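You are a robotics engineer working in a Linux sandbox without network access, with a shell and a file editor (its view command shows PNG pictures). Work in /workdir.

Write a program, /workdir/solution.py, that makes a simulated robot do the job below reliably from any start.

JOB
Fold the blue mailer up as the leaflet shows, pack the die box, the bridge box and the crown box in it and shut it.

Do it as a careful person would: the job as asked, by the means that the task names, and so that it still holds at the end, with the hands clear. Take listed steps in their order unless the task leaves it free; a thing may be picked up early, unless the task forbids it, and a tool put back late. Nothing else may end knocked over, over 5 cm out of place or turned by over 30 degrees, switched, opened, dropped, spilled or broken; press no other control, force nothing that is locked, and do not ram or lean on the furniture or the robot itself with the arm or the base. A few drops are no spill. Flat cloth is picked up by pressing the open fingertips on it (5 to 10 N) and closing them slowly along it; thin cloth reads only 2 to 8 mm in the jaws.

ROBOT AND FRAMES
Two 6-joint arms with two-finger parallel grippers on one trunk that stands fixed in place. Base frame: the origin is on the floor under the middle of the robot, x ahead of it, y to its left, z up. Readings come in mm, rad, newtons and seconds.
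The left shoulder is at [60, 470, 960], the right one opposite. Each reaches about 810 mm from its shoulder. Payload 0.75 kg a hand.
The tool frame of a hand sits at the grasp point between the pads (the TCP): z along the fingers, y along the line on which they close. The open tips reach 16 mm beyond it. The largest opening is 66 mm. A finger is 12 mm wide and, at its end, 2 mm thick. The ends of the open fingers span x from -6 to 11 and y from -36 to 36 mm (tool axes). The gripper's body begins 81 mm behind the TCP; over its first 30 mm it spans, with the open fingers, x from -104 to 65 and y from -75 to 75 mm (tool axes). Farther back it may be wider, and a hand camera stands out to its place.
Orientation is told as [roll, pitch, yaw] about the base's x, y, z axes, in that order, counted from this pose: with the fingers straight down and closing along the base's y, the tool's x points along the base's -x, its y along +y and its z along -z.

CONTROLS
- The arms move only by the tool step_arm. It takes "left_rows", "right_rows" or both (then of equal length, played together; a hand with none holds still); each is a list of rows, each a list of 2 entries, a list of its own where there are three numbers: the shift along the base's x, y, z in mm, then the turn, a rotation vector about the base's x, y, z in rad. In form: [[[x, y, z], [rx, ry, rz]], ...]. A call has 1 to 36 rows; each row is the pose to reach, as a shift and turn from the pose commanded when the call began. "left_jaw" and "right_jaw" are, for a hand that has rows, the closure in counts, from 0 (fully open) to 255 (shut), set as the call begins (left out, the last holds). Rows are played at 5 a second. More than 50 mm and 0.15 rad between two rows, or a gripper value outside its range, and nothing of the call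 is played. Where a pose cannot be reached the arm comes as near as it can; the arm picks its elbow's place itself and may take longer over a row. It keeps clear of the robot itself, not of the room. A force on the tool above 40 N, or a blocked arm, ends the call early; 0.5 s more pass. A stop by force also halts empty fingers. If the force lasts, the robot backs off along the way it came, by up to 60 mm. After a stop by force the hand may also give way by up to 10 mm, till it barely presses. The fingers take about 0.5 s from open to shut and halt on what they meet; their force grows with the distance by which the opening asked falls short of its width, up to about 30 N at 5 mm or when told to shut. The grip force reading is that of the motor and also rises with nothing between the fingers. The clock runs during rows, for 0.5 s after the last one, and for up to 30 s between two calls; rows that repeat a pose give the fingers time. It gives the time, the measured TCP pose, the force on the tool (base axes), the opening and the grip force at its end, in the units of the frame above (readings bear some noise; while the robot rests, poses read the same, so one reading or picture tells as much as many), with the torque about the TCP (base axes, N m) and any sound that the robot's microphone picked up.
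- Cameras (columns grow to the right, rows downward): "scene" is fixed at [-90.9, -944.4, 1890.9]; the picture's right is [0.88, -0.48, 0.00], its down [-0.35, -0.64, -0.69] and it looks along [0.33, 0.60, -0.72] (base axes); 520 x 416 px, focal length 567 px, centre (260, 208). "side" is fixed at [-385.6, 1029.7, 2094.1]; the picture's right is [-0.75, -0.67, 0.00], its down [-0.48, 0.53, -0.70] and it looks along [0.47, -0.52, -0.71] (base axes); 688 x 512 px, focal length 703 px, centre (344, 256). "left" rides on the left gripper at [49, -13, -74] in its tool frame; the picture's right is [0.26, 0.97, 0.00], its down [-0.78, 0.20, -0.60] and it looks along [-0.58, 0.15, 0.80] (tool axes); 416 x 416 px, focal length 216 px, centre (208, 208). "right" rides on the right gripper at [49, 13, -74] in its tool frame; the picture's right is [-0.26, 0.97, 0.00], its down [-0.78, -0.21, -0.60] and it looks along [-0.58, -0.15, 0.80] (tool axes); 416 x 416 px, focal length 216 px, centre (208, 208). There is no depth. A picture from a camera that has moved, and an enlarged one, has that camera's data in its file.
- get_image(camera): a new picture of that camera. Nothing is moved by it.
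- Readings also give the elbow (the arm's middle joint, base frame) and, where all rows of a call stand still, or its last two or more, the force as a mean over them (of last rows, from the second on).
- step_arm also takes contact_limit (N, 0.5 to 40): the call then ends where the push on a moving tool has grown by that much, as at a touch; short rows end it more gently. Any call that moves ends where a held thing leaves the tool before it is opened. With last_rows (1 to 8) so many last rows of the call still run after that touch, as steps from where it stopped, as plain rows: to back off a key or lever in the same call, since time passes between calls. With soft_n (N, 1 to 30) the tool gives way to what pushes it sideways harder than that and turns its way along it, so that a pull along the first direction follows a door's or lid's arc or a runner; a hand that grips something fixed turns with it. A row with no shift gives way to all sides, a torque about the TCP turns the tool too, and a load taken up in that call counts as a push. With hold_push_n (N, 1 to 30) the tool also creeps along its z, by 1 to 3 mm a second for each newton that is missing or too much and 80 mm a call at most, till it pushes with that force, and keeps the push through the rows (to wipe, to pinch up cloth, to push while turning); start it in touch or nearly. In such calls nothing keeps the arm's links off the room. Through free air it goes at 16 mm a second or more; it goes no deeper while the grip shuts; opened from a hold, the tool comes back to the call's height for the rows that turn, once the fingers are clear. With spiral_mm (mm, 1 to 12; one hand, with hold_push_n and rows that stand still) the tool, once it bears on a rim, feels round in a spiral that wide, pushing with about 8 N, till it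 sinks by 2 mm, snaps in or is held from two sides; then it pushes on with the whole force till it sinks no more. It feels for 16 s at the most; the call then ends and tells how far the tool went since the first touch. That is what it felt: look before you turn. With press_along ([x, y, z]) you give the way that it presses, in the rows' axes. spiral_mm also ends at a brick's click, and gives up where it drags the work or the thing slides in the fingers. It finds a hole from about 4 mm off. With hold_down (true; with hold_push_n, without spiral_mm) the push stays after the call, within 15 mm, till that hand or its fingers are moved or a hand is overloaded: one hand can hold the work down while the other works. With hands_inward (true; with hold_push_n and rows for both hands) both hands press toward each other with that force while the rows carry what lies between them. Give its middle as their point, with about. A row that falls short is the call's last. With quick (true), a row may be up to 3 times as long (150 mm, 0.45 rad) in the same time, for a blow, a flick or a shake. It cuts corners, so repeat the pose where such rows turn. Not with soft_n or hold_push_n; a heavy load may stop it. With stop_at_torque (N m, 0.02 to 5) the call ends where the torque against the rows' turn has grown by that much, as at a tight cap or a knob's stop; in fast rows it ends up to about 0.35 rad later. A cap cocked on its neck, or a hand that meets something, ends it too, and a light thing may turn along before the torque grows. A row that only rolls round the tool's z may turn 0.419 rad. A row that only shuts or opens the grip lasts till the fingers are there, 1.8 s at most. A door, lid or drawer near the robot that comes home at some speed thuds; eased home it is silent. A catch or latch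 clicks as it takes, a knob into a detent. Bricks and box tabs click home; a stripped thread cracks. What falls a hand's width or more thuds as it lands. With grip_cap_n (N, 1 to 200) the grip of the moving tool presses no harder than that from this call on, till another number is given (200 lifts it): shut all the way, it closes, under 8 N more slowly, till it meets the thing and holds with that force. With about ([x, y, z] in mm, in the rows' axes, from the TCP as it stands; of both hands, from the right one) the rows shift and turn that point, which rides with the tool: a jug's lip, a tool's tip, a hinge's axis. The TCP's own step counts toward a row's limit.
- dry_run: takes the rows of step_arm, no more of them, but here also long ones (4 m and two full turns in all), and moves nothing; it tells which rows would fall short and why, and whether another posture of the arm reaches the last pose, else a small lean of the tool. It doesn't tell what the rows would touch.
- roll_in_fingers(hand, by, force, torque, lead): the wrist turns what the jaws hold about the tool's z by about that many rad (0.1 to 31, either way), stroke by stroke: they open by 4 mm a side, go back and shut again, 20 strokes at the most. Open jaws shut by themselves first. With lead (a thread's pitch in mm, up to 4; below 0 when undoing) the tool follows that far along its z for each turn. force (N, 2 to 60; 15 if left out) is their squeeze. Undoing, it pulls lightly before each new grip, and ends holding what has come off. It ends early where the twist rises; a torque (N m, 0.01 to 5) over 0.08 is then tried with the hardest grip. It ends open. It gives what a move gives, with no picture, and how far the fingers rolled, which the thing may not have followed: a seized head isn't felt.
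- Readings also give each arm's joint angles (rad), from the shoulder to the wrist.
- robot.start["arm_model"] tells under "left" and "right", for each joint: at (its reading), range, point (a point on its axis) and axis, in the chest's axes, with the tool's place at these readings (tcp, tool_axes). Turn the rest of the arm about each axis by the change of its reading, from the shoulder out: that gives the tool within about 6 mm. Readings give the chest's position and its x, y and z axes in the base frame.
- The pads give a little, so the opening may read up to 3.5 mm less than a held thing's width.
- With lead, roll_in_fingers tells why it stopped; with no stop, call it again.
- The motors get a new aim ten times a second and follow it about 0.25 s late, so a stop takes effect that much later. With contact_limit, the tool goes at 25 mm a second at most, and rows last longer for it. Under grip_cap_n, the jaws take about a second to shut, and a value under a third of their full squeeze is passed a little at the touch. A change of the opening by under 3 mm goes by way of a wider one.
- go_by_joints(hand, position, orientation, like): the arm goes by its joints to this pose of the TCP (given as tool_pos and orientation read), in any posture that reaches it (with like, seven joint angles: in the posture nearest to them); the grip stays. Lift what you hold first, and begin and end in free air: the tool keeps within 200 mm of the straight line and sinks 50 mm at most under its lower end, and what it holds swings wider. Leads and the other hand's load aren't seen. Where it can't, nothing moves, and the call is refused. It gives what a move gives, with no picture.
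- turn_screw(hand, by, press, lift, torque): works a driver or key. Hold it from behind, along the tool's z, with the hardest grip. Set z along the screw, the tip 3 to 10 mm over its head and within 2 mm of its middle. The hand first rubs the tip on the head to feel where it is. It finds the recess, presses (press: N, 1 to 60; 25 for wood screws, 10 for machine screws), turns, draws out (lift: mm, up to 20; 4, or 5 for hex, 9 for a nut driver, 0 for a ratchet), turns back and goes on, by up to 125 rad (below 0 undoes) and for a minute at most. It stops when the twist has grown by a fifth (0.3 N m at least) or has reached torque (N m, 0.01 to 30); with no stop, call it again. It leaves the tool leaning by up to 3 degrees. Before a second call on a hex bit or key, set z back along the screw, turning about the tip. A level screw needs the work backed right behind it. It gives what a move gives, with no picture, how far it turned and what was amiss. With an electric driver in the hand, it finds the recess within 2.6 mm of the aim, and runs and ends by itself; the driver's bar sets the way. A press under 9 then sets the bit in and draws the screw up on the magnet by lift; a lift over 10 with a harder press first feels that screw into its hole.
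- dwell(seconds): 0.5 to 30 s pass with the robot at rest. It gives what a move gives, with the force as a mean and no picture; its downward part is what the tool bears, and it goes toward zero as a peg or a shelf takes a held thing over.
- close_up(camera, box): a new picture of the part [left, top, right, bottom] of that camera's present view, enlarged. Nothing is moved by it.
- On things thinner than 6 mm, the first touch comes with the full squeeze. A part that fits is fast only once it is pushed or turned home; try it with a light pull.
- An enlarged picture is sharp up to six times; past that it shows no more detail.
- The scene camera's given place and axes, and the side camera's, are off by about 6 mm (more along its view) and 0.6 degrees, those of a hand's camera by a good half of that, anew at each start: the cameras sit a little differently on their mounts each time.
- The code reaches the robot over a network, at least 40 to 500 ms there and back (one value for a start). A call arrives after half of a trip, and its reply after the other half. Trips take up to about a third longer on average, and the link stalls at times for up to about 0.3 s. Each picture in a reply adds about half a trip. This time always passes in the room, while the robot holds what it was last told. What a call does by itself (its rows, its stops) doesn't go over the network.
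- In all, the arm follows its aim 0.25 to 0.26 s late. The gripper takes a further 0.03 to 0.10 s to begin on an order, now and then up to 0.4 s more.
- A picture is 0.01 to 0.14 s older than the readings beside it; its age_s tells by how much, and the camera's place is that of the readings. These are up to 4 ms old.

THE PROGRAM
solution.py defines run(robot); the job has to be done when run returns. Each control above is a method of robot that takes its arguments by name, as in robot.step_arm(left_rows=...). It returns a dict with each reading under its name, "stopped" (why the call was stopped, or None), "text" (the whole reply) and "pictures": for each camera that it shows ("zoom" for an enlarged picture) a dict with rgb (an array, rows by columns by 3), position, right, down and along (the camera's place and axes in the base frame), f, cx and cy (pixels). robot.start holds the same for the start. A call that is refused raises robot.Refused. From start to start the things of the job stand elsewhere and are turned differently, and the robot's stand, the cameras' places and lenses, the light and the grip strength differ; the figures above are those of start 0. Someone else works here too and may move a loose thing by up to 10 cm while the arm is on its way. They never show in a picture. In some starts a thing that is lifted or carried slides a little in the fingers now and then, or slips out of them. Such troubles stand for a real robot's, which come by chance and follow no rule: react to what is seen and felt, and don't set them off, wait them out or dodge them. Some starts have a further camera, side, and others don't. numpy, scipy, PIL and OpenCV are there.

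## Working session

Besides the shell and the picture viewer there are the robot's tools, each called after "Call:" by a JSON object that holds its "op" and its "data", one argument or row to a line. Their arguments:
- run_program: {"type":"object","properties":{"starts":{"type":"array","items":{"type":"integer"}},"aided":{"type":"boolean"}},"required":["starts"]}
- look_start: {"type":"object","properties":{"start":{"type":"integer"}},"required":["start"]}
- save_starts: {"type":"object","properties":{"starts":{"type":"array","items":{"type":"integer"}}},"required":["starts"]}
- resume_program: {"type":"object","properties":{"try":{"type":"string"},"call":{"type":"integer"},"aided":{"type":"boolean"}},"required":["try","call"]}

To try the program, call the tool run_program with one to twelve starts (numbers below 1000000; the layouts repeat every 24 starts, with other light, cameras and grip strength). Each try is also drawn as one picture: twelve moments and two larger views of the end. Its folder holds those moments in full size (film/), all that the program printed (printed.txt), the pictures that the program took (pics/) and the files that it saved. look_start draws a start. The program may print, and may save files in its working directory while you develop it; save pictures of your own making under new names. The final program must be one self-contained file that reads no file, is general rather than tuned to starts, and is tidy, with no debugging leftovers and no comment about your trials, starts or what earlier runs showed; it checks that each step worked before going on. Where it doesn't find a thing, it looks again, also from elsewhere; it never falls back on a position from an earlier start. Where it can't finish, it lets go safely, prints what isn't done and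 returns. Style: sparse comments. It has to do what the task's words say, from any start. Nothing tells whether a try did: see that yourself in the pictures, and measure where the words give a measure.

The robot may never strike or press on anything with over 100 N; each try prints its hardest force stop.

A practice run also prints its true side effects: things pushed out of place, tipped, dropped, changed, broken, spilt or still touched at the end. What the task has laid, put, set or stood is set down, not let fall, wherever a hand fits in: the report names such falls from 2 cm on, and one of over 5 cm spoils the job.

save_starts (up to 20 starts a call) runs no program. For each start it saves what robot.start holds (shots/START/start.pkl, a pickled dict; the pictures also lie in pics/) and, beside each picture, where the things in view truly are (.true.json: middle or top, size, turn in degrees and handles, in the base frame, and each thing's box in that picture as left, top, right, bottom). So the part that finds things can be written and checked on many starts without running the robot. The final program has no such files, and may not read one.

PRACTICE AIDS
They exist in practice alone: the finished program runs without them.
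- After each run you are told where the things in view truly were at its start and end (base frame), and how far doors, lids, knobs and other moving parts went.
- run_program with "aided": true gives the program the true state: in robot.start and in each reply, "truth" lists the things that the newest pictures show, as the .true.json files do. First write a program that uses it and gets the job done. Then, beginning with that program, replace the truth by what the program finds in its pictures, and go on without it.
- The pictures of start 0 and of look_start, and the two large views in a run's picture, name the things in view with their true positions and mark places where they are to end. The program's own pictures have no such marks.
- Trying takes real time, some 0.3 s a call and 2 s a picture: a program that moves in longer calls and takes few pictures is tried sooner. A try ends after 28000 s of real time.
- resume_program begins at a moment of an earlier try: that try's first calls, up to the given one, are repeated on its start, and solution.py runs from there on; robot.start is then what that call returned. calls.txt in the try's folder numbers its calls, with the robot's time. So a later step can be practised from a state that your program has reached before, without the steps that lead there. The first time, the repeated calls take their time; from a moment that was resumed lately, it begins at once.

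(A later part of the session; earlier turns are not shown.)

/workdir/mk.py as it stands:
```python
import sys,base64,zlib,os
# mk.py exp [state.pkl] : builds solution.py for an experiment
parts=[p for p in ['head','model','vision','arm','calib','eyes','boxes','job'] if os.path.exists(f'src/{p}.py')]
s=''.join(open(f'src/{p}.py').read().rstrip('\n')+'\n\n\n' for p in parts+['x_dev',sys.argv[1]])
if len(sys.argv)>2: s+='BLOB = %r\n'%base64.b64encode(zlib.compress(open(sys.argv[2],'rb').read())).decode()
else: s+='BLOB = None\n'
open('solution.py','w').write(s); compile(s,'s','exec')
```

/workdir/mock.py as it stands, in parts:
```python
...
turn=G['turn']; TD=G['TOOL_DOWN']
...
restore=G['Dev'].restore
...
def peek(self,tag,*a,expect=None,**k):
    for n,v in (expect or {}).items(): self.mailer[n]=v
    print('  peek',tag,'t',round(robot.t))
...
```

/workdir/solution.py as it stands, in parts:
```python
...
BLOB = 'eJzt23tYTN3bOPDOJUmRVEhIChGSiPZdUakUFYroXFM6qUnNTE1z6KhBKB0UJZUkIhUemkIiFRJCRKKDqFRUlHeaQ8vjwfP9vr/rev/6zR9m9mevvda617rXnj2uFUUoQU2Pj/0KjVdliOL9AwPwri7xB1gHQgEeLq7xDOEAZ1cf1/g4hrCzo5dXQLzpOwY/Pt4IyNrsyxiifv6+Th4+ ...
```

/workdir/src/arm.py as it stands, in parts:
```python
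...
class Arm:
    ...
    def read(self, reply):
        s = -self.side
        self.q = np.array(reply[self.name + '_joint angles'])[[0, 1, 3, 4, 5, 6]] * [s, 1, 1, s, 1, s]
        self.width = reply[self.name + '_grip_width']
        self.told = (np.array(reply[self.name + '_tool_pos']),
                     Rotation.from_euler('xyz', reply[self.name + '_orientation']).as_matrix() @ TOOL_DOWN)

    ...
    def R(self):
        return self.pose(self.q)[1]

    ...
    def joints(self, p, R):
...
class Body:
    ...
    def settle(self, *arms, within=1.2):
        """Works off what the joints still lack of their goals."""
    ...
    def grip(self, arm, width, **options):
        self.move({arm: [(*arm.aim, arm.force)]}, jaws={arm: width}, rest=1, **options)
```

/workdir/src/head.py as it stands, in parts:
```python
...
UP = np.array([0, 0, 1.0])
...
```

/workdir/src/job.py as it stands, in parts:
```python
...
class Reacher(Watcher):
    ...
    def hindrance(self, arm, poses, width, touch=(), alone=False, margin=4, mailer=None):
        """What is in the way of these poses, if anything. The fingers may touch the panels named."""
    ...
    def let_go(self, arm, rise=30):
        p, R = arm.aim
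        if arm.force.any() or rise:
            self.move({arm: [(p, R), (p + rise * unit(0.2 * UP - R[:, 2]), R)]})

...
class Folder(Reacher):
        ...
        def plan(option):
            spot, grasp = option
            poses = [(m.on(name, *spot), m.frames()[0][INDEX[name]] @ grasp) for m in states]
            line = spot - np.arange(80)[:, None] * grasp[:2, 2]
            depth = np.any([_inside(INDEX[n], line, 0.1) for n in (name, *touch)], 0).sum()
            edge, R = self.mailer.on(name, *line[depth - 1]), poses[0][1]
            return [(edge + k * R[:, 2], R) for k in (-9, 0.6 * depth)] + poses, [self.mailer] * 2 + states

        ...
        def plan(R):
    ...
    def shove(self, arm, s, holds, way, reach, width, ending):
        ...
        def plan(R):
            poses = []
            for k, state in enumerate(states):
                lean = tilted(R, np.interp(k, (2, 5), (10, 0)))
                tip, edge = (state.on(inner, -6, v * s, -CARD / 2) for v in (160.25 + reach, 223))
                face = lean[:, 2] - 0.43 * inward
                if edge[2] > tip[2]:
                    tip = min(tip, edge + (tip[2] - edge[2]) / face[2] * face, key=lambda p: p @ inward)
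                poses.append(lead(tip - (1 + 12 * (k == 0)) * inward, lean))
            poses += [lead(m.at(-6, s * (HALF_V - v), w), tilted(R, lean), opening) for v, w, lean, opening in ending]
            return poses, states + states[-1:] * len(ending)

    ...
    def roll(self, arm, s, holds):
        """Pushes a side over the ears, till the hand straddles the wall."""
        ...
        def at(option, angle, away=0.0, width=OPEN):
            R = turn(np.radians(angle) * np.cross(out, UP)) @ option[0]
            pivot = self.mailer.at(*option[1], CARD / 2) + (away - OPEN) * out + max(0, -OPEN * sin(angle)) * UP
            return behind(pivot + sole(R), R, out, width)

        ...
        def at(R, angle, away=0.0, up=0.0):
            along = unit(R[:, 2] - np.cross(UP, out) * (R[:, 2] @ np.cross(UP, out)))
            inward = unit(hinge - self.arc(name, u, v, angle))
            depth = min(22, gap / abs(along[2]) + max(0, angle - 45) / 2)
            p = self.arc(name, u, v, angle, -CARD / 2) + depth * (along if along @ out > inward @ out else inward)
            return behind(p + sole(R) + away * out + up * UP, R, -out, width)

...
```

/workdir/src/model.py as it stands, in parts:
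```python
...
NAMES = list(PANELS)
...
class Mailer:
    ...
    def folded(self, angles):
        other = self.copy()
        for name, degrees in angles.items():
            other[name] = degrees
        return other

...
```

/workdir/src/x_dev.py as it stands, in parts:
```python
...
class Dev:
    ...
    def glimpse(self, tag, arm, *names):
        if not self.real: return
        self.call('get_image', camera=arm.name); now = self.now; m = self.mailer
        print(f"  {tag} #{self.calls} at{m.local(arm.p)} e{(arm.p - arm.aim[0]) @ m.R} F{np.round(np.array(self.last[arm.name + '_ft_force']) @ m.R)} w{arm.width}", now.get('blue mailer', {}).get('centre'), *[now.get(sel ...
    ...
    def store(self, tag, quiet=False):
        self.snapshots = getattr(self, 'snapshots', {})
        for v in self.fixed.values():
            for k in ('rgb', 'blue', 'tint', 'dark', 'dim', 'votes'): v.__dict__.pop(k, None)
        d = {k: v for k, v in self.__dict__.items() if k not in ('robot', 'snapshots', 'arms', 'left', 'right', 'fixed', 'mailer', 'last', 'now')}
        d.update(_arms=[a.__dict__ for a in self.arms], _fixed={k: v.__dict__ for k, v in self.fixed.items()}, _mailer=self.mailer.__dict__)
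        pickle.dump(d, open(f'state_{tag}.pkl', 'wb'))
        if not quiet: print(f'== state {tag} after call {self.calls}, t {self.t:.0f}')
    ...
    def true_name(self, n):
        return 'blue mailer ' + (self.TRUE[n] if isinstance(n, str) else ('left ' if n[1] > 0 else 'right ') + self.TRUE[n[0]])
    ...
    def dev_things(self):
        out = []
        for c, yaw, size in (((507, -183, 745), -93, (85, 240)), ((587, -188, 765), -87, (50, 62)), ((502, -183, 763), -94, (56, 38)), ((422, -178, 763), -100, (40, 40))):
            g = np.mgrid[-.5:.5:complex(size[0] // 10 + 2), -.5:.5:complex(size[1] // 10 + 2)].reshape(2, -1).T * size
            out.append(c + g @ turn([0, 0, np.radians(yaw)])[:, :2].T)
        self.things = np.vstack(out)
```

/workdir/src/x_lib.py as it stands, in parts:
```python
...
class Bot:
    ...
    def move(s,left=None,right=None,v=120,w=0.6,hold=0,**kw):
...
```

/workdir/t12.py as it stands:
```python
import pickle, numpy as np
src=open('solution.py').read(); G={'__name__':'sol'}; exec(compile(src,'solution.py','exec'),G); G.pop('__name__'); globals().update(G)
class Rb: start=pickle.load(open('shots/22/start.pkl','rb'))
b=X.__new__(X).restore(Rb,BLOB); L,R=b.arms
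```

View /workdir/runs/092_start22/z14_closed.png

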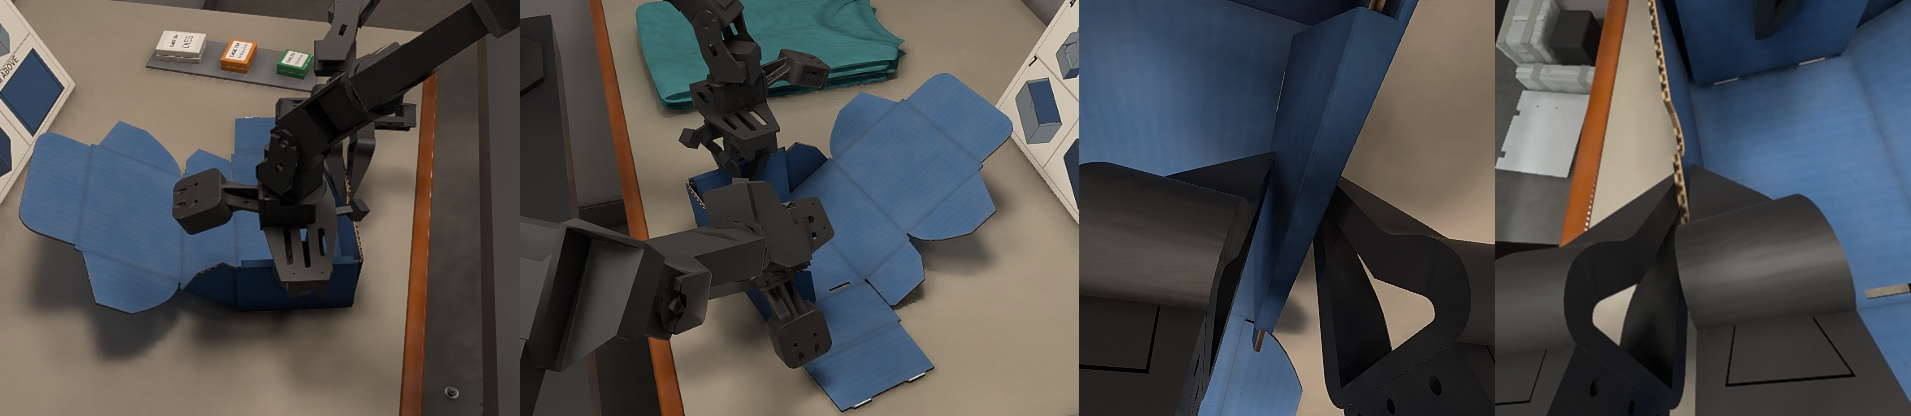

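```bash
cd /workdir
cat > src/e39.py <<'E'
class X(Dev, Job): pass
def run(robot):
    b = X.__new__(X).restore(robot, BLOB); L, R = b.arms; o, t, i = [(k, 1) for k in ('outer', 'top', 'inner')]
    b.T = {}; b.dev_things(); b.probing = 1
    g = lambda tag: b.glimpse(tag, L, o, t, i, 'front', 'back')
    p, A = L.aim
    for cap in (15, 22, 200):
        b.grip(L, 0, grip_cap_n=cap); b.grip(L, 0); g(f'cap{cap}'); print(b.last['left_grasp_force'])
    b.peek('closed', keep=True)
    b.grip(L, 20, grip_cap_n=200); g('open20'); b.grip(L, 50); g('open50'); b.store('open')
E
python mk.py e39 runs/092_start22/state_rolled.pkl; python mock.py | tail
```

```text
0
0
0
  peek closed t 7
```

Call:
{"op": "resume_program", "data": {
  "try": "092_start22",
  "call": 243,
  "aided": true
}}

```text
start 22: the program ran to its end; ended at 522 s after 17 calls; force stops 0; side effects: case mailer front is still touched; case mailer left inner is still touched; picture: runs/093_start22/film.png
truly, at the start (base frame, mm): blue mailer middle [374.0, 163.0, 741.0], turned -80.0 degrees; die box middle [587.0, -188.0, 755.0], turned -87.0 degrees; blue mailer inside top [378.0, 164.0, 743.0], turned -80.0 degrees; bridge box middle [502.0, -183.0, 754.0], turned -94.0 degrees; crown box middle [422.0, -178.0, 754.0], turned -100.0 degrees; blue mailer front wall middle [286.0, 148.0, 741.0], turned to 0.0 degrees (shut 90.0, open 0.0); blue mailer right front ear middle [306.0, 40.0, 741.0], turned to -0.0 degrees (shut 90.0, open 0.0); blue mailer right outer wall middle [395.0, 44.0, 741.0], turned to -0.0 degrees (shut 90.0, open 0.0); blue mailer right wall top middle [401.0, 9.0, 741.0], turned to 0.0 degrees (shut 90.0, open 0.0); blue mailer back wall middle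 [461.0, 179.0, 741.0], turned to 0.0 degrees (shut 90.0, open 0.0); blue mailer left front ear middle [268.0, 256.0, 741.0], turned to -0.0 degrees (shut 90.0, open 0.0); blue mailer right back ear middle [479.0, 70.0, 741.0], turned to 0.0 degrees (shut 90.0, open 0.0); blue mailer left outer wall middle [353.0, 282.0, 741.0], turned to -0.0 degrees (shut 90.0, open 0.0); blue mailer right inner wall middle [407.0, -26.0, 741.0], turned to 0.0 degrees (shut 90.0, open 0.0); blue mailer left wall top middle [346.0, 318.0, 741.0], turned to 0.0 degrees (shut 90.0, open 0.0); blue mailer left back ear middle [441.0, 287.0, 741.0], turned to 0.0 degrees (shut 90.0, open 0.0)
truly, at the end (base frame, mm): blue mailer middle [377.0, 149.0, 741.0], turned -76.0 degrees; die box middle [587.0, -188.0, 755.0], turned -87.0 degrees; blue mailer inside top [381.0, 150.0, 743.0], turned -76.0 degrees; bridge box middle [502.0, -183.0, 754.0], turned -94.0 degrees; crown box middle [422.0, -178.0, 754.0], turned -100.0 degrees; blue mailer left outer wall middle [356.0, 236.0, 774.0], turned to 88.2 degrees (shut 90.0, open 0.0); blue mailer left inner wall middle [361.0, 218.0, 781.0], turned to 89.7 degrees (shut 90.0, open 0.0); blue mailer left wall top middle [357.0, 234.0, 808.0], turned to 66.2 degrees (shut 90.0, open 0.0); blue mailer front wall middle [319.0, 135.0, 774.0], turned to 84.1 degrees (shut 90.0, open 0.0); blue mailer left front ear middle [323.0, 224.0, 775.0], turned to 89.2 degrees (shut 90.0, open 0.0); blue mailer left back ear middle [426.0, 250.0, 779.0], turned to 87.9 degrees (shut 90.0, open 0.0); blue mailer right front ear middle [365.0, 54.0, 775.0], turned to 79.4 degrees (shut 90.0, open 0.0); blue mailer back wall middle [460.0, 169.0, 757.0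], turned to 29.3 degrees (shut 90.0, open 0.0); blue mailer right outer wall middle [406.0, 32.0, 742.0], turned to 0.4 degrees (shut 90.0, open 0.0); blue mailer right wall top middle [415.0, -3.0, 742.0], turned to -0.1 degrees (shut 90.0, open 0.0); blue mailer left lid wing middle [510.0, 286.0, 800.0], turned to 0.4 degrees (shut 90.0, open 0.0)
truly, parts that move: blue mailer front wall turns from 90 (shut) to 0 (open) degrees: 0 at the start, 0 to 84.9 on the way, 84.1 at the end; blue mailer right front ear turns from 90 (shut) to 0 (open) degrees: -0 at the start, -0 to 79.4 on the way, 79.4 at the end; blue mailer right outer wall turns from 90 (shut) to 0 (open) degrees: -0 at the start, -0 to 0.6 on the way, 0.4 at the end; blue mailer right wall top turns from 90 (shut) to 0 (open) degrees: 0 at the start, -0.1 to 0 on the way, -0.1 at the end; blue mailer back wall turns from 90 (shut) to 0 (open) degrees: 0 at the start, 0 to 29.6 on the way, 29.3 at the end; blue mailer left front ear turns from 90 (shut) to 0 (open) degrees: -0 at the start, -0 to 89.5 on the way, 89.2 at the end; blue mailer right back ear turns from 90 (shut) to 0 (open) degrees: 0 at the start, 0 to 1.3 on the way, 1.3 at the end; blue mailer left outer wall turns from 90 (shut) to 0 (open) degrees: -0 at the start, -0 to 90 on the way, 88.2 at the end
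  cap15 #246 at[-6.3 80.3 24.6] e[-0.3 -4.3  1.7] F[-6. -2.  2.] w16.7 [376.0, 150.0, 741.0] 89.1 78.6 90.9 84.3 29.4
13.2
  cap22 #249 at[-5.6 81.8 24.5] e[ 0.4 -2.9  1.6] F[-4. -3.  5.] w14.0 [376.0, 150.0, 741.0] 89.3 73.8 98.6 84.2 29.4
18.0
  cap200 #252 at[-4.8 83.4 23.7] e[ 1.2 -1.3  0.8] F[-3. -0.  6.] w9.0 [377.0, 149.0, 741.0] 90.0 68.6 111.4 84.1 29.3
33.3
   closed [377.0, 149.0, 741.0] -76.0 0 bw=29 fw=84 lbe=90 lfe=90 liw=111 low=90 lwt=69 rfe=79
  open20 #258 at[-2.3 84.8 23.3] e[3.7 0.1 0.4] F[-2. -1.  2.] w20.0 [377.0, 149.0, 741.0] 89.5 69.9 104.0 84.1 29.3
  open50 #260 at[-1.1 86.2 23.3] e[4.9 1.5 0.4] F[-2. -1.  1.] w50.0 [377.0, 149.0, 741.0] 88.2 66.2 89.6 84.1 29.3
== state open after call 260, t 521
```

```bash
cd /workdir
cat > src/e39.py <<'E'
class X(Dev, Job): pass
def run(robot):
    b = X.__new__(X).restore(robot, BLOB); L, R = b.arms; o, t, i = [(k, 1) for k in ('outer', 'top', 'inner')]
    b.T = {}; b.dev_things(); b.probing = 1
    g = lambda tag: b.glimpse(tag, L, o, t, i, 'front')
    p, A = L.aim
    for first, cap, push in ((0, 11, 24), (200, 5, 13), (0, 15, 32), (200, 10, 24)):
        print('test', first, cap, push)
        if first: b.grip(L, 0, grip_cap_n=first); g('full')
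        b.grip(L, 0, grip_cap_n=cap); g('cap')
        for d in (6, 14):
            b.move({L: [(p - d * UP, A, -push * UP)]}, speed=20, rest=1); g(f'down{d}')
        b.move({L: [(p - 14 * UP, A)]}); b.grip(L, 22, grip_cap_n=200); b.move({L: [(p, A)]}); g('open')
        if b.real and b.now.get(b.true_name(t), {}).get('now', 0) + b.now.get(b.true_name(i), {}).get('now', 0) > 176: break
    b.grip(L, 50); g('open50'); b.store('open'); b.peek('open', keep=True)
E
python mk.py e39 runs/092_start22/state_rolled.pkl; python mock.py | tail -3
```

```text
test 0 15 32
test 200 10 24
  peek open t 40
```

Call:
{"op": "resume_program", "data": {
  "try": "092_start22",
  "call": 243,
  "aided": true
}}

```text
start 22: the program ran to its end; ended at 537 s after 28 calls; force stops 0; side effects: case mailer front is still touched; picture: runs/094_start22/film.png
truly, at the start (base frame, mm): blue mailer middle [374.0, 163.0, 741.0], turned -80.0 degrees; die box middle [587.0, -188.0, 755.0], turned -87.0 degrees; blue mailer inside top [378.0, 164.0, 743.0], turned -80.0 degrees; bridge box middle [502.0, -183.0, 754.0], turned -94.0 degrees; crown box middle [422.0, -178.0, 754.0], turned -100.0 degrees; blue mailer front wall middle [286.0, 148.0, 741.0], turned to 0.0 degrees (shut 90.0, open 0.0); blue mailer right front ear middle [306.0, 40.0, 741.0], turned to -0.0 degrees (shut 90.0, open 0.0); blue mailer right outer wall middle [395.0, 44.0, 741.0], turned to -0.0 degrees (shut 90.0, open 0.0); blue mailer right wall top middle [401.0, 9.0, 741.0], turned to 0.0 degrees (shut 90.0, open 0.0); blue mailer back wall middle [461.0, 179.0, 741.0], turned to 0.0 degrees (shut 90.0, open 0.0); blue mailer left front ear middle [268.0, 256.0, 741.0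], turned to -0.0 degrees (shut 90.0, open 0.0); blue mailer right back ear middle [479.0, 70.0, 741.0], turned to 0.0 degrees (shut 90.0, open 0.0); blue mailer left outer wall middle [353.0, 282.0, 741.0], turned to -0.0 degrees (shut 90.0, open 0.0); blue mailer right inner wall middle [407.0, -26.0, 741.0], turned to 0.0 degrees (shut 90.0, open 0.0); blue mailer left wall top middle [346.0, 318.0, 741.0], turned to 0.0 degrees (shut 90.0, open 0.0); blue mailer left back ear middle [441.0, 287.0, 741.0], turned to 0.0 degrees (shut 90.0, open 0.0)
truly, at the end (base frame, mm): blue mailer middle [375.0, 152.0, 741.0], turned -75.0 degrees; die box middle [587.0, -188.0, 755.0], turned -87.0 degrees; blue mailer inside top [379.0, 153.0, 743.0], turned -75.0 degrees; bridge box middle [502.0, -183.0, 754.0], turned -94.0 degrees; crown box middle [422.0, -178.0, 754.0], turned -100.0 degrees; blue mailer left outer wall middle [352.0, 237.0, 774.0], turned to 89.6 degrees (shut 90.0, open 0.0); blue mailer left inner wall middle [354.0, 230.0, 776.0], turned to 100.7 degrees (shut 90.0, open 0.0); blue mailer left wall top middle [353.0, 234.0, 807.0], turned to 78.6 degrees (shut 90.0, open 0.0); blue mailer front wall middle [317.0, 136.0, 773.0], turned to 83.8 degrees (shut 90.0, open 0.0); blue mailer left front ear middle [319.0, 225.0, 775.0], turned to 89.5 degrees (shut 90.0, open 0.0); blue mailer left back ear middle [422.0, 252.0, 779.0], turned to 89.2 degrees (shut 90.0, open 0.0); blue mailer right front ear middle [364.0, 56.0, 775.0], turned to 79.4 degrees (shut 90.0, open 0.0); blue mailer back wall middle [457.0, 174.0, 757.0], turned to 29.2 degrees (shut 90.0, open 0.0); blue mailer right outer wall middle [406.0, 35.0, 742.0], turned to 0.3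 degrees (shut 90.0, open 0.0); blue mailer right wall top middle [415.0, 0.0, 742.0], turned to -0.1 degrees (shut 90.0, open 0.0); blue mailer left lid wing middle [505.0, 291.0, 800.0], turned to 0.4 degrees (shut 90.0, open 0.0)
truly, parts that move: blue mailer front wall turns from 90 (shut) to 0 (open) degrees: 0 at the start, 0 to 84.4 on the way, 83.8 at the end; blue mailer right front ear turns from 90 (shut) to 0 (open) degrees: -0 at the start, -0 to 79.4 on the way, 79.4 at the end; blue mailer right outer wall turns from 90 (shut) to 0 (open) degrees: -0 at the start, -0 to 0.5 on the way, 0.3 at the end; blue mailer right wall top turns from 90 (shut) to 0 (open) degrees: 0 at the start, -0.1 to 0 on the way, -0.1 at the end; blue mailer back wall turns from 90 (shut) to 0 (open) degrees: 0 at the start, 0 to 29.4 on the way, 29.2 at the end; blue mailer left front ear turns from 90 (shut) to 0 (open) degrees: -0 at the start, -0 to 89.5 on the way, 89.5 at the end; blue mailer right back ear turns from 90 (shut) to 0 (open) degrees: 0 at the start, 0 to 0 on the way, 0 at the end; blue mailer left outer wall turns from 90 (shut) to 0 (open) degrees: -0 at the start, -0 to 89.9 on the way, 89.6 at the end
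test 0 11 24
  cap #245 at[-6.9 81.  24.2] e[-0.9 -3.7  1.3] F[-5. -2.  3.] w17.0 [376.0, 150.0, 741.0] 89.0 80.0 88.8 84.4
  down6 #247 at[-4.5 80.4 18.6] e[ 1.5 -4.3  1.7] F[-4. -5. 23.] w18.0 [376.0, 150.0, 741.0] 89.1 79.6 89.5 84.3
  down14 #249 at[-8.1 85.5  0.5] e[-2.1  0.8 -8.4] F[  2. -10.   8.] w11.7 [375.0, 152.0, 741.0] 89.9 71.3 108.8 83.8
  open #253 at[-2.  87.4 21.7] e[ 4.   2.7 -1.2] F[-2. -1. -6.] w22.5 [375.0, 152.0, 741.0] 89.4 69.7 102.4 83.8
test 200 5 13
  full #255 at[-1.3 85.6 22.9] e[4.7 0.9 0.1] F[ 0. -4. -1.] w8.7 [375.0, 151.0, 742.0] 89.9 70.1 109.9 84.1
  cap #257 at[-0.4 85.8 23.7] e[5.6 1.1 0.8] F[ 3. -6. -0.] w9.2 [375.0, 151.0, 742.0] 89.9 70.0 110.1 84.1
  down6 #259 at[ 0.6 86.1 15.9] e[ 6.6  1.4 -1. ] F[ 3. -5.  9.] w9.7 [375.0, 151.0, 741.0] 89.7 76.3 103.9 83.8
  down14 #261 at[-0.2 86.3  7.3] e[ 5.8  1.6 -1.6] F[ 1. -5.  7.] w9.8 [375.0, 151.0, 741.0] 89.7 78.7 101.6 83.8
  open #265 at[-1.3 88.  22.7] e[ 4.7  3.3 -0.2] F[-1. -1. -5.] w21.9 [375.0, 152.0, 741.0] 89.6 78.6 100.7 83.8
  open50 #267 at[-0.8 88.6 23. ] e[5.2 3.9 0.1] F[ 0. -2. -6.] w50.7 [375.0, 152.0, 741.0] 89.6 78.6 100.7 83.8
== state open after call 267, t 534
   open [375.0, 152.0, 741.0] -75.0 0 bw=29 fw=84 lbe=89 lfe=90 liw=101 low=90 lwt=79 rfe=79
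```

```bash
cd /workdir
cat > src/e40.py <<'E'
class X(Dev, Job): pass
def run(robot):
    b = X.__new__(X).restore(robot, BLOB); L, R = b.arms; o, t, i = [(k, 1) for k in ('outer', 'top', 'inner')]
    b.T = {}; b.dev_things(); b.probing = 1; b.mailer = b.mailer.folded({o: 90, t: 79, i: 101}); m = b.mailer
    g = lambda tag: b.glimpse(tag, L, o, t, i, 'front')
    p, A = L.aim
    b.move({L: [(p + 60 * UP, A)]}); A = turn(-np.pi / 2 * A[:, 2]) @ A; p = m.at(0, 85, 68)
    b.move({L: [(p + 12 * UP, A)]}, jaws={L: 24}); b.settle(L); g('above')
    for f in (4, 10, 18, 26):
        b.move({L: [(p - 2 * UP, A, -f * UP)]}, speed=20, rest=1); g(f'press{f}'); print(b.last['text'][:150].replace('\n', ' | '))
    b.move({L: [(p + 40 * UP, A)]}); g('off'); b.store('seated'); b.peek('open', keep=True)
E
python mk.py e40 runs/094_start22/state_open.pkl; python mock.py | tail -3
```

```text
  peek open t 13
```

Call:
{"op": "resume_program", "data": {
  "try": "094_start22",
  "call": 267,
  "aided": true
}}

```text
start 22: the program ran to its end; ended at 558 s after 20 calls; force stops 0; side effects: case mailer front is still touched; picture: runs/095_start22/film.png
truly, at the start (base frame, mm): blue mailer middle [374.0, 163.0, 741.0], turned -80.0 degrees; die box middle [587.0, -188.0, 755.0], turned -87.0 degrees; blue mailer inside top [378.0, 164.0, 743.0], turned -80.0 degrees; bridge box middle [502.0, -183.0, 754.0], turned -94.0 degrees; crown box middle [422.0, -178.0, 754.0], turned -100.0 degrees; blue mailer front wall middle [286.0, 148.0, 741.0], turned to 0.0 degrees (shut 90.0, open 0.0); blue mailer right front ear middle [306.0, 40.0, 741.0], turned to -0.0 degrees (shut 90.0, open 0.0); blue mailer right outer wall middle [395.0, 44.0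, 741.0], turned to -0.0 degrees (shut 90.0, open 0.0); blue mailer right wall top middle [401.0, 9.0, 741.0], turned to 0.0 degrees (shut 90.0, open 0.0); blue mailer back wall middle [461.0, 179.0, 741.0], turned to 0.0 degrees (shut 90.0, open 0.0); blue mailer left front ear middle [268.0, 256.0, 741.0], turned to -0.0 degrees (shut 90.0, open 0.0); blue mailer right back ear middle [479.0, 70.0, 741.0], turned to 0.0 degrees (shut 90.0, open 0.0); blue mailer left outer wall middle [353.0, 282.0, 741.0], turned to -0.0 degrees (shut 90.0, open 0.0); blue mailer right inner wall middle [407.0, -26.0, 741.0], turned to 0.0 degrees (shut 90.0, open 0.0); blue mailer left wall top middle [346.0, 318.0, 741.0], turned to 0.0 degrees (shut 90.0, open 0.0); blue mailer left back ear middle [441.0, 287.0, 741.0], turned to 0.0 degrees (shut 90.0, open 0.0)
truly, at the end (base frame, mm): blue mailer middle [375.0, 151.0, 741.0], turned -75.0 degrees; die box middle [587.0, -188.0, 755.0], turned -87.0 degrees; blue mailer inside top [379.0, 152.0, 743.0], turned -75.0 degrees; bridge box middle [502.0, -183.0, 754.0], turned -94.0 degrees; crown box middle [422.0, -178.0, 754.0], turned -100.0 degrees; blue mailer front wall middle [317.0, 136.0, 773.0], turned to 83.9 degrees (shut 90.0, open 0.0); blue mailer left wall top middle [353.0, 234.0, 807.0], turned to 86.4 degrees (shut 90.0, open 0.0); blue mailer right front ear middle [364.0, 56.0, 775.0], turned to 79.4 degrees (shut 90.0, open 0.0); blue mailer left inner wall middle [354.0, 230.0, 775.0], turned to 93.0 degrees (shut 90.0, open 0.0); blue mailer left outer wall middle [352.0, 237.0, 774.0], turned to 89.5 degrees (shut 90.0, open 0.0); blue mailer left front ear middle [319.0, 225.0, 775.0], turned to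 89.4 degrees (shut 90.0, open 0.0); blue mailer left back ear middle [422.0, 252.0, 779.0], turned to 89.1 degrees (shut 90.0, open 0.0); blue mailer right outer wall middle [406.0, 34.0, 742.0], turned to 0.3 degrees (shut 90.0, open 0.0); blue mailer back wall middle [457.0, 173.0, 757.0], turned to 29.2 degrees (shut 90.0, open 0.0); blue mailer right wall top middle [415.0, 0.0, 742.0], turned to -0.1 degrees (shut 90.0, open 0.0); blue mailer right back ear middle [484.0, 66.0, 757.0], turned to 1.2 degrees (shut 90.0, open 0.0)
truly, parts that move: blue mailer front wall turns from 90 (shut) to 0 (open) degrees: 0 at the start, 0 to 84.4 on the way, 83.9 at the end; blue mailer right front ear turns from 90 (shut) to 0 (open) degrees: -0 at the start, -0 to 79.4 on the way, 79.4 at the end; blue mailer right outer wall turns from 90 (shut) to 0 (open) degrees: -0 at the start, -0 to 0.5 on the way, 0.3 at the end; blue mailer right wall top turns from 90 (shut) to 0 (open) degrees: 0 at the start, -0.1 to 0 on the way, -0.1 at the end; blue mailer back wall turns from 90 (shut) to 0 (open) degrees: 0 at the start, 0 to 29.4 on the way, 29.2 at the end; blue mailer left front ear turns from 90 (shut) to 0 (open) degrees: -0 at the start, -0 to 91 on the way, 89.4 at the end; blue mailer right back ear turns from 90 (shut) to 0 (open) degrees: 0 at the start, 0 to 1.2 on the way, 1.2 at the end; blue mailer left outer wall turns from 90 (shut) to 0 (open) degrees: -0 at the start, -0 to 90.5 on the way, 89.5 at the end
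  above #273 at[ 0.  84.7 79.4] e[ 0.  -0.3 -0.6] F[0. 1. 3.] w23.9 [375.0, 152.0, 741.0] 89.6 78.6 100.7 83.9
   !! None None ['heard: click, click']
  press4 #275 at[-2.2 84.6 66.9] e[-2.2 -0.4  0.9] F[-1.  1. 11.] w23.8 [375.0, 151.0, 741.0] 90.5 80.8 98.5 83.9
t: 545.4 | left_tool_pos: [354.1, 237.7, 824.2] | left_orientation: [0.002, 0.077, 1.691] | left_ft_force: [-1.0, 0.4, 11.0] | left_ft_torque: [0.11, 0.05, 0.
  press10 #277 at[-2.1 84.5 66.9] e[-2.1 -0.5  0.9] F[-2.  2. 14.] w23.8 [375.0, 151.0, 741.0] 90.5 83.6 96.0 83.9
t: 547.4 | left_tool_pos: [354.2, 237.6, 823.8] | left_orientation: [0.0, 0.079, 1.691] | left_ft_force: [-2.7, 1.9, 14.2] | left_ft_torque: [-0.22, -0.08, 0.
  press18 #279 at[-1.4 84.5 66.9] e[-1.4 -0.5  0.9] F[ 3. -3. 24.] w23.8 [375.0, 151.0, 741.0] 90.4 84.9 95.3 83.8
t: 549.5 | left_tool_pos: [354.2, 237.6, 823.8] | left_orientation: [-0.002, 0.077, 1.688] | left_ft_force: [3.3, -2.2, 23.8] | left_ft_torque: [-0.16, 0.23, 
  press26 #281 at[-2.2 85.  66.4] e[-2.2  0.   0.4] F[ 1. -2. 30.] w23.8 [375.0, 151.0, 741.0] 90.0 86.1 94.3 83.8
t: 551.5 | left_tool_pos: [354.1, 238.0, 823.8] | left_orientation: [-0.004, 0.075, 1.684] | left_ft_force: [1.2, -1.3, 29.8] | left_ft_torque: [-0.18, 0.15, 
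  off #283 at[ -0.7  84.2 107.2] e[-0.7 -0.8 -0.8] F[ 1.  0. -5.] w23.9 [375.0, 151.0, 741.0] 89.5 86.4 93.0 83.9
== state seated after call 283, t 554
   open [375.0, 151.0, 741.0] -75.0 0 bw=29 fw=84 lbe=89 lfe=89 liw=93 low=90 lwt=86 rbe=1 rfe=79
```

```bash
cd /workdir
cat > src/e41.py <<'E'
class X(Dev, Job): pass
def run(robot):
    b = X.__new__(X).restore(robot, BLOB); L, R = b.arms; o, t, i = [(k, 1) for k in ('outer', 'top', 'inner')]
    b.T = {}; b.dev_things(); b.probing = 1; print(b.mailer[o], b.mailer[t], b.mailer[i])
    g = lambda tag: b.glimpse(tag, L, o, t, i, 'front', 'back')
    b.roll(L, 1, None); b.store('rolled')
    p, A = L.aim; p = p + 6 * UP
    for cap, push in ((5, 13), (8, 20), (12, 30)):
        b.move({L: [(p, A)]}); b.grip(L, 0, grip_cap_n=200); g('full')
        b.grip(L, 0, grip_cap_n=cap)
        b.move({L: [(p - 2 * UP, A, -push * UP), (p - 20 * UP, A, -push * UP)]}, speed=20, rest=1); g(f'down')
        b.move({L: [(L.p, A)]}); b.grip(L, 22, grip_cap_n=200); g('open')
        if b.real and b.now.get(b.true_name(t), {}).get('now', 0) + b.now.get(b.true_name(i), {}).get('now', 0) > 176: break
    else: b.peek('open', keep=True); return
    b.mailer = m = b.mailer.folded({o: 90, t: 79, i: 101})
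    b.move({L: [(p + 60 * UP, A)]}); A = turn(-np.pi / 2 * A[:, 2]) @ A; p = m.at(-10, 85, 68)
    b.move({L: [(p + 12 * UP, A)]}, jaws={L: 14}); b.settle(L); g('above')
    for f in (10, 22):
        b.move({L: [(p - 2 * UP, A, -f * UP)]}, speed=20, rest=1); g(f'press{f}')
    b.move({L: [(p + 40 * UP, A)]}); g('off'); b.let_go(R, 40); g('alone'); b.store('seated'); b.peek('open', keep=True)
E
python mk.py e41 runs/084_start22/state_free.pkl; python mock.py | tail; grep -n "== state" runs/084_start22/printed.txt
```

```text
38.30173022987518 -3.06924967207059 43.910130268106435
       Counter({'the joints': 23, "body ('inner', 1)": 4, "body ('wing', 1)": 3, 'the platform': 3, 'body tuck': 2, 'body lid': 1})
8:== state free after call 235, t 516
19:== state crimped after call 258, t 547
24:== state rolled after call 269, t 570
30:== state pressed after call 280, t 583Traceback (most recent call last):
  File "/workdir/mock.py", line 80, in <module>
    G['run'](robot)
    ~~~~~~~~^^^^^^^
  File "solution.py", line 1652, in run
    b.roll(L, 1, None); b.store('rolled')
    ~~~~~~^^^^^^^^^^^^
  File "solution.py", line 1366, in roll
    poses = self.shove(arm, s, holds, way, 36, OPEN, ending)
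  File "solution.py", line 1340, in shove
    poses = plan(self.arrange(arm, options, plan, width, [inner, top, outer, ('front_ear', s), ('back_ear', s)], holds))[0]
                 ~~~~~~~~~~~~^^^^^^^^^^^^^^^^^^^^^^^^^^^^^^^^^^^^^^^^^^^^^^^^^^^^^^^^^^^^^^^^^^^^^^^^^^^^^^^^^^^^^^^^^^
  File "solution.py", line 1571, in arrange
    try: return super().arrange(*a)
                ~~~~~~~~~~~~~~~^^^^
  File "solution.py", line 1118, in arrange
    raise NoWay(f'the hands cannot get at the {moved[0]}')
sol.NoWay: the hands cannot get at the ('inner', 1)
```

```bash
cd /workdir; cat > t35.py <<'E'
exec(open('t12.py').read())
m=b.mailer; print(m.p, np.degrees(m.yaw), {n:round(m[n]) for n in NAMES if abs(m[n])>5})
def arr(arm,options,plan,width,moved,spots):
    for _,o in sorted(options,key=lambda o:o[0]):
        poses,states=plan(o)
        q=np.array([arm.joints(*p) for p in poses]); lim=[(k,j) for k in range(len(q)) for j in range(6) if not arm.LOW[j]<q[k,j]<arm.HIGH[j]]
        print(np.round(o[:,2]@b.mailer.R,2).tolist(), round(o[:,0]@b.mailer.R[:,0]), lim[:3], np.round(q[[0,-1],5],1), [(k,w) for k,(p,m) in enumerate(zip(poses,states)) if (w:=b.hindrance(arm,[p],width,moved,alone=True,mailer=m)) and w!='the joints'][:3])
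    raise NoWay
b.arrange=arr
try: b.roll(L,1,None)
except NoWay: pass
E
python t35.py | head -26
```

```text
[371.2 143.8 741.5] 11.76953846632731 {'front': 88, 'back': 90, 'lid': -14, ('front_ear', 1): 77, ('back_ear', 1): 88, ('outer', 1): 38, ('inner', 1): 44, ('front_ear', -1): 79, ('back_ear', -1): 89}
[0.21, -0.03, -0.98] -1 [] [-0.4 -1.1] [(8, "body ('inner', 1)"), (9, "body ('inner', 1)"), (10, "body ('inner', 1)")]
[0.21, -0.03, -0.98] 1 [] [2.8 2. ] [(8, "body ('inner', 1)"), (9, "body ('inner', 1)"), (10, "body ('inner', 1)")]
[0.1, -0.03, -0.99] -1 [] [-0.2 -0.9] [(7, 'body tuck'), (8, "body ('inner', 1)"), (9, "body ('inner', 1)")]
[0.31, -0.03, -0.95] -1 [(5, 4), (6, 4)] [-0.6 -1.4] [(8, "body ('inner', 1)"), (9, "body ('inner', 1)"), (10, "body ('inner', 1)")]
[0.1, -0.03, -0.99] 1 [] [2.9 2.2] [(8, "body ('inner', 1)"), (9, "body ('inner', 1)"), (10, "body ('inner', 1)")]
[0.31, -0.03, -0.95] 1 [(0, 4), (5, 4), (6, 4)] [2.5 1.7] [(8, "body ('inner', 1)"), (9, "body ('inner', 1)"), (10, "body ('inner', 1)")]
[0.21, -0.09, -0.97] -1 [(5, 4), (6, 4)] [-0.2 -1.1] [(8, "body ('inner', 1)"), (9, "body ('inner', 1)"), (10, "body ('inner', 1)")]
[-0.0, -0.03, -1.0] -1 [] [-0.1 -0.7] [(7, "body ('wing', 1)"), (8, "body ('inner', 1)"), (9, "body ('inner', 1)")]
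[0.21, -0.09, -0.97] 1 [(0, 5), (5, 4), (6, 4)] [3. 2.] [(8, "body ('inner', 1)"), (9, "body ('inner', 1)"), (10, "body ('inner', 1)")]
[0.42, -0.03, -0.91] -1 [(0, 4), (1, 4), (5, 4)] [-1.5 -1.8] [(9, "body ('inner', 1)"), (10, "body ('inner', 1)")]
[-0.0, -0.03, -1.0] 1 [(0, 5), (1, 5)] [3.  2.4] [(8, "body ('inner', 1)"), (9, "body ('inner', 1)"), (10, "body ('inner', 1)")]
[0.42, -0.03, -0.91] 1 [(0, 4), (1, 4), (5, 4)] [1.5 1.3] [(7, 'the platform'), (8, 'the platform'), (9, 'the platform')]
[0.1, -0.09, -0.99] -1 [] [-0.1 -0.9] [(7, 'body tuck'), (8, "body ('inner', 1)"), (9, "body ('inner', 1)")]
[0.31, -0.08, -0.95] -1 [(0, 4), (1, 4), (5, 4)] [-0.4 -1.4] [(8, "body ('inner', 1)"), (9, "body ('inner', 1)"), (10, "body ('inner', 1)")]
[0.1, -0.09, -0.99] 1 [(0, 5), (1, 5), (5, 5)] [3.1 2.3] [(8, "body ('inner', 1)"), (9, "body ('inner', 1)")]
[0.31, -0.08, -0.95] 1 [(0, 4), (1, 4), (5, 4)] [2.7 1.7] [(8, "body ('inner', 1)"), (9, "body ('inner', 1)"), (10, "body ('inner', 1)")]
[0.21, -0.14, -0.97] -1 [(5, 4), (6, 4)] [ 0.1 -1.1] [(8, "body ('inner', 1)"), (9, "body ('inner', 1)"), (10, "body ('wing', 1)")]
[0.53, -0.03, -0.85] -1 [] [-2.4 -2.1] [(9, "body ('inner', 1)"), (10, "body ('inner', 1)")]
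[-0.0, -0.09, -1.0] -1 [] [-0.  -0.7] [(7, "body ('wing', 1)"), (8, "body ('inner', 1)"), (9, "body ('wing', 1)")]
[0.21, -0.14, -0.97] 1 [(0, 5), (1, 5), (5, 4)] [3.2 2. ] [(8, "body ('inner', 1)"), (9, "body ('inner', 1)"), (10, "body ('inner', 1)")]
[0.53, -0.03, -0.85] 1 [] [0.6 1. ] [(5, 'the platform'), (6, 'the platform'), (7, 'the platform')]
[0.42, -0.08, -0.9] -1 [(0, 4), (1, 4), (2, 4)] [-1.7 -1.9] [(8, "body ('inner', 1)"), (9, "body ('inner', 1)"), (10, "body ('inner', 1)")]
[-0.0, -0.09, -1.0] 1 [(0, 5), (1, 5), (5, 5)] [3.1 2.4] [(8, "body ('inner', 1)"), (9, "body ('inner', 1)")]
[0.42, -0.08, -0.9] 1 [(0, 4), (1, 4), (2, 4)] [1.2 1.2] [(7, 'the platform'), (8, 'the platform'), (9, 'the platform')]
[0.1, -0.14, -0.98] -1 [] [ 0.1 -0.8] [(7, 'body lid'), (8, "body ('inner', 1)"), (9, "body ('wing', 1)")]
```

```bash
cd /workdir; python - <<'E'
s=open('src/job.py').read()
s=s.replace("return poses, states + states[-1:] * len(ending)","return poses, states + [m.folded({outer: 88, top: 45, inner: 55})] * len(ending)")
open('src/job.py','w').write(s)
E
python mk.py e41 runs/084_start22/state_free.pkl; python mock.py | tail
```

```text
38.30173022987518 -3.06924967207059 43.910130268106435
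     left z[0.21, -0.2, -0.96]>[0.21, -0.03, -0.98] x[1.  0.  0.2] other at[-25.2 -62.7  57. ] z[-0.0, 0.93, -0.37] gap 74
  peek open t 44
```

Call:
{"op": "resume_program", "data": {
  "try": "084_start22",
  "call": 235,
  "aided": true
}}

```text
start 22: the program crashed; ended at 541 s after 14 calls; force stops 0; side effects: case mailer front is still touched; case mailer left side is still touched; case mailer left inner is still touched; case mailer right back ear is still touched; picture: runs/096_start22/film.png
truly, at the start (base frame, mm): blue mailer middle [374.0, 163.0, 741.0], turned -80.0 degrees; die box middle [587.0, -188.0, 755.0], turned -87.0 degrees; blue mailer inside top [378.0, 164.0, 743.0], turned -80.0 degrees; bridge box middle [502.0, -183.0, 754.0], turned -94.0 degrees; crown box middle [422.0, -178.0, 754.0], turned -100.0 degrees; blue mailer front wall middle [286.0, 148.0, 741.0], turned to 0.0 degrees (shut 90.0, open 0.0); blue mailer right front ear middle [306.0, 40.0, 741.0], turned to -0.0 degrees (shut 90.0, open 0.0); blue mailer right outer wall middle [395.0, 44.0, 741.0], turned to -0.0 degrees (shut 90.0, open 0.0); blue mailer right wall top middle [401.0, 9.0, 741.0], turned to 0.0 degrees (shut 90.0, open 0.0); blue mailer back wall middle [461.0, 179.0, 741.0], turned to 0.0 degrees (shut 90.0, open 0.0); blue mailer left front ear middle [268.0, 256.0, 741.0], turned to -0.0 degrees (shut 90.0, open 0.0); blue mailer right back ear middle [479.0, 70.0, 741.0], turned to 0.0 degrees (shut 90.0, open 0.0); blue mailer left outer wall middle [353.0, 282.0, 741.0], turned to -0.0 degrees (shut 90.0, open 0.0); blue mailer right inner wall middle [407.0, -26.0, 741.0], turned to 0.0 degrees (shut 90.0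, open 0.0); blue mailer left wall top middle [346.0, 318.0, 741.0], turned to 0.0 degrees (shut 90.0, open 0.0); blue mailer left back ear middle [441.0, 287.0, 741.0], turned to 0.0 degrees (shut 90.0, open 0.0)
truly, at the end (base frame, mm): blue mailer middle [372.0, 159.0, 743.0], turned -77.0 degrees; die box middle [587.0, -188.0, 755.0], turned -87.0 degrees; blue mailer inside top [376.0, 160.0, 745.0], turned -77.0 degrees; bridge box middle [502.0, -183.0, 754.0], turned -94.0 degrees; crown box middle [422.0, -178.0, 754.0], turned -100.0 degrees; blue mailer left inner wall middle [354.0, 233.0, 784.0], turned to 127.6 degrees (shut 90.0, open 0.0); blue mailer left outer wall middle [352.0, 244.0, 778.0], turned to 90.4 degrees (shut 90.0, open 0.0); blue mailer left front ear middle [321.0, 234.0, 777.0], turned to 90.0 degrees (shut 90.0, open 0.0); blue mailer right front ear middle [361.0, 64.0, 773.0], turned to 79.2 degrees (shut 90.0, open 0.0); blue mailer left wall top middle [352.0, 241.0, 813.0], turned to 39.6 degrees (shut 90.0, open 0.0); blue mailer left back ear middle [382.0, 248.0, 775.0], turned to 90.0 degrees (shut 90.0, open 0.0); blue mailer right back ear middle [425.0, 76.0, 772.0], turned to 72.2 degrees (shut 90.0, open 0.0); blue mailer right outer wall middle [400.0, 42.0, 742.0], turned to 1.2 degrees (shut 90.0, open 0.0); blue mailer right wall top middle [409.0, 7.0, 742.0], turned to -0.4 degrees (shut 90.0, open 0.0); blue mailer front wall middle [316.0, 145.0, 775.0], turned to 88.3 degrees (shut 90.0, open 0.0); blue mailer back wall middle [426.0, 172.0, 776.0], turned to 91.4 degrees (shut 90.0, open 0.0)
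truly, parts that move: blue mailer front wall turns from 90 (shut) to 0 (open) degrees: 0 at the start, 0 to 91.3 on the way, 88.3 at the end; blue mailer right front ear turns from 90 (shut) to 0 (open) degrees: -0 at the start, -1.3 to 151 on the way, 79.2 at the end; blue mailer right outer wall turns from 90 (shut) to 0 (open) degrees: -0 at the start, -1.5 to 1.2 on the way, 1.2 at the end; blue mailer right wall top turns from 90 (shut) to 0 (open) degrees: 0 at the start, -0.4 to 1.3 on the way, -0.4 at the end; blue mailer back wall turns from 90 (shut) to 0 (open) degrees: 0 at the start, -0.2 to 92.4 on the way, 91.4 at the end; blue mailer left front ear turns from 90 (shut) to 0 (open) degrees: -0 at the start, -1.4 to 157.3 on the way, 90 at the end; blue mailer right back ear turns from 90 (shut) to 0 (open) degrees: 0 at the start, 0 to 172 on the way, 72.2 at the end; blue mailer left outer wall turns from 90 (shut) to 0 (open) degrees: -0 at the start, -0.1 to 90.5 on the way, 90.4 at the end
38.30173022987518 -3.06924967207059 43.910130268106435
     left z[0.21, -0.2, -0.96]>[0.21, -0.03, -0.98] x[1.  0.  0.2] other at[-25.2 -62.7  57. ] z[-0.0, 0.93, -0.37] gap 74
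  roll #238 at[-5.7 84.6 66.1] e[0.3 0.3 0.7] F[-0. -1.  6.] w66.0 [371.0, 146.0, 741.0] 90.1 10.7 73.6
  roll #240 at[-4.1 67.1 65.5] e[1.9 0.4 1.4] F[-3.  7.  2.] w49.8 [372.0, 146.0, 741.0] 90.4 10.5 79.5
  roll #242 at[-5.3 63.5 35.7] e[ 0.7 -1.8  1.5] F[-2.  6.  3.] w49.8 [372.0, 146.0, 741.0] 90.4 11.4 117.7
  roll #244 at[-5.6 77.8 28. ] e[ 0.4 -6.9  3.4] F[ 2. -9. -4.] w30.5 [374.0, 147.0, 741.0] 90.4 13.9 139.3
== state rolled after call 248, t 540
   !! stopped in row 1 (left hand): the held thing left the tool; the commanded pose is now the measured one None []
Traceback (most recent call last):
  File "solution.py", line 1655, in run
    b.move({L: [(p, A)]}); b.grip(L, 0, grip_cap_n=200); g('full')
    ~~~~~~^^^^^^^^^^^^^^^
  File "solution.py", line 681, in move
    self.play(poses, options)
    ~~~~~~~~~^^^^^^^^^^^^^^^^
  File "solution.py", line 704, in play
    raise Trouble(f"a move was cut short: {reply['stopped'] or short[0]}")
<run_path>.Trouble: a move was cut short: stopped in row 1 (left hand): the held thing left the tool; the commanded pose is now the measured one
```

```bash
cd /workdir; python - <<'E'
s=open('src/e41.py').read()
s=s.replace("""    b.roll(L, 1, None); b.store('rolled')
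    p, A = L.aim; p = p + 6 * UP
""","""    p, A = L.aim; g('rolled')
""").replace("b.move({L: [(p, A)]}); b.grip(L, 0, grip_cap_n=200); g('full')","b.grip(L, 0, grip_cap_n=200); g('full')").replace("((5, 13), (8, 20), (12, 30))","((6, 16), (10, 26), (14, 32))")
s=s.replace("(p - 20 * UP, A, -push * UP)]","(p - 12 * UP, A, -push * UP)]").replace("b.grip(L, 22, grip_cap_n=200); g('open')","b.grip(L, 28, grip_cap_n=200); g('open'); b.move({L: [(p, A)]})")
open('src/e41.py','w').write(s)
E
python mk.py e41 runs/096_start22/state_rolled.pkl; python mock.py | tail -3
```

```text
38.30173022987518 -3.06924967207059 43.910130268106435
  peek open t 29
```

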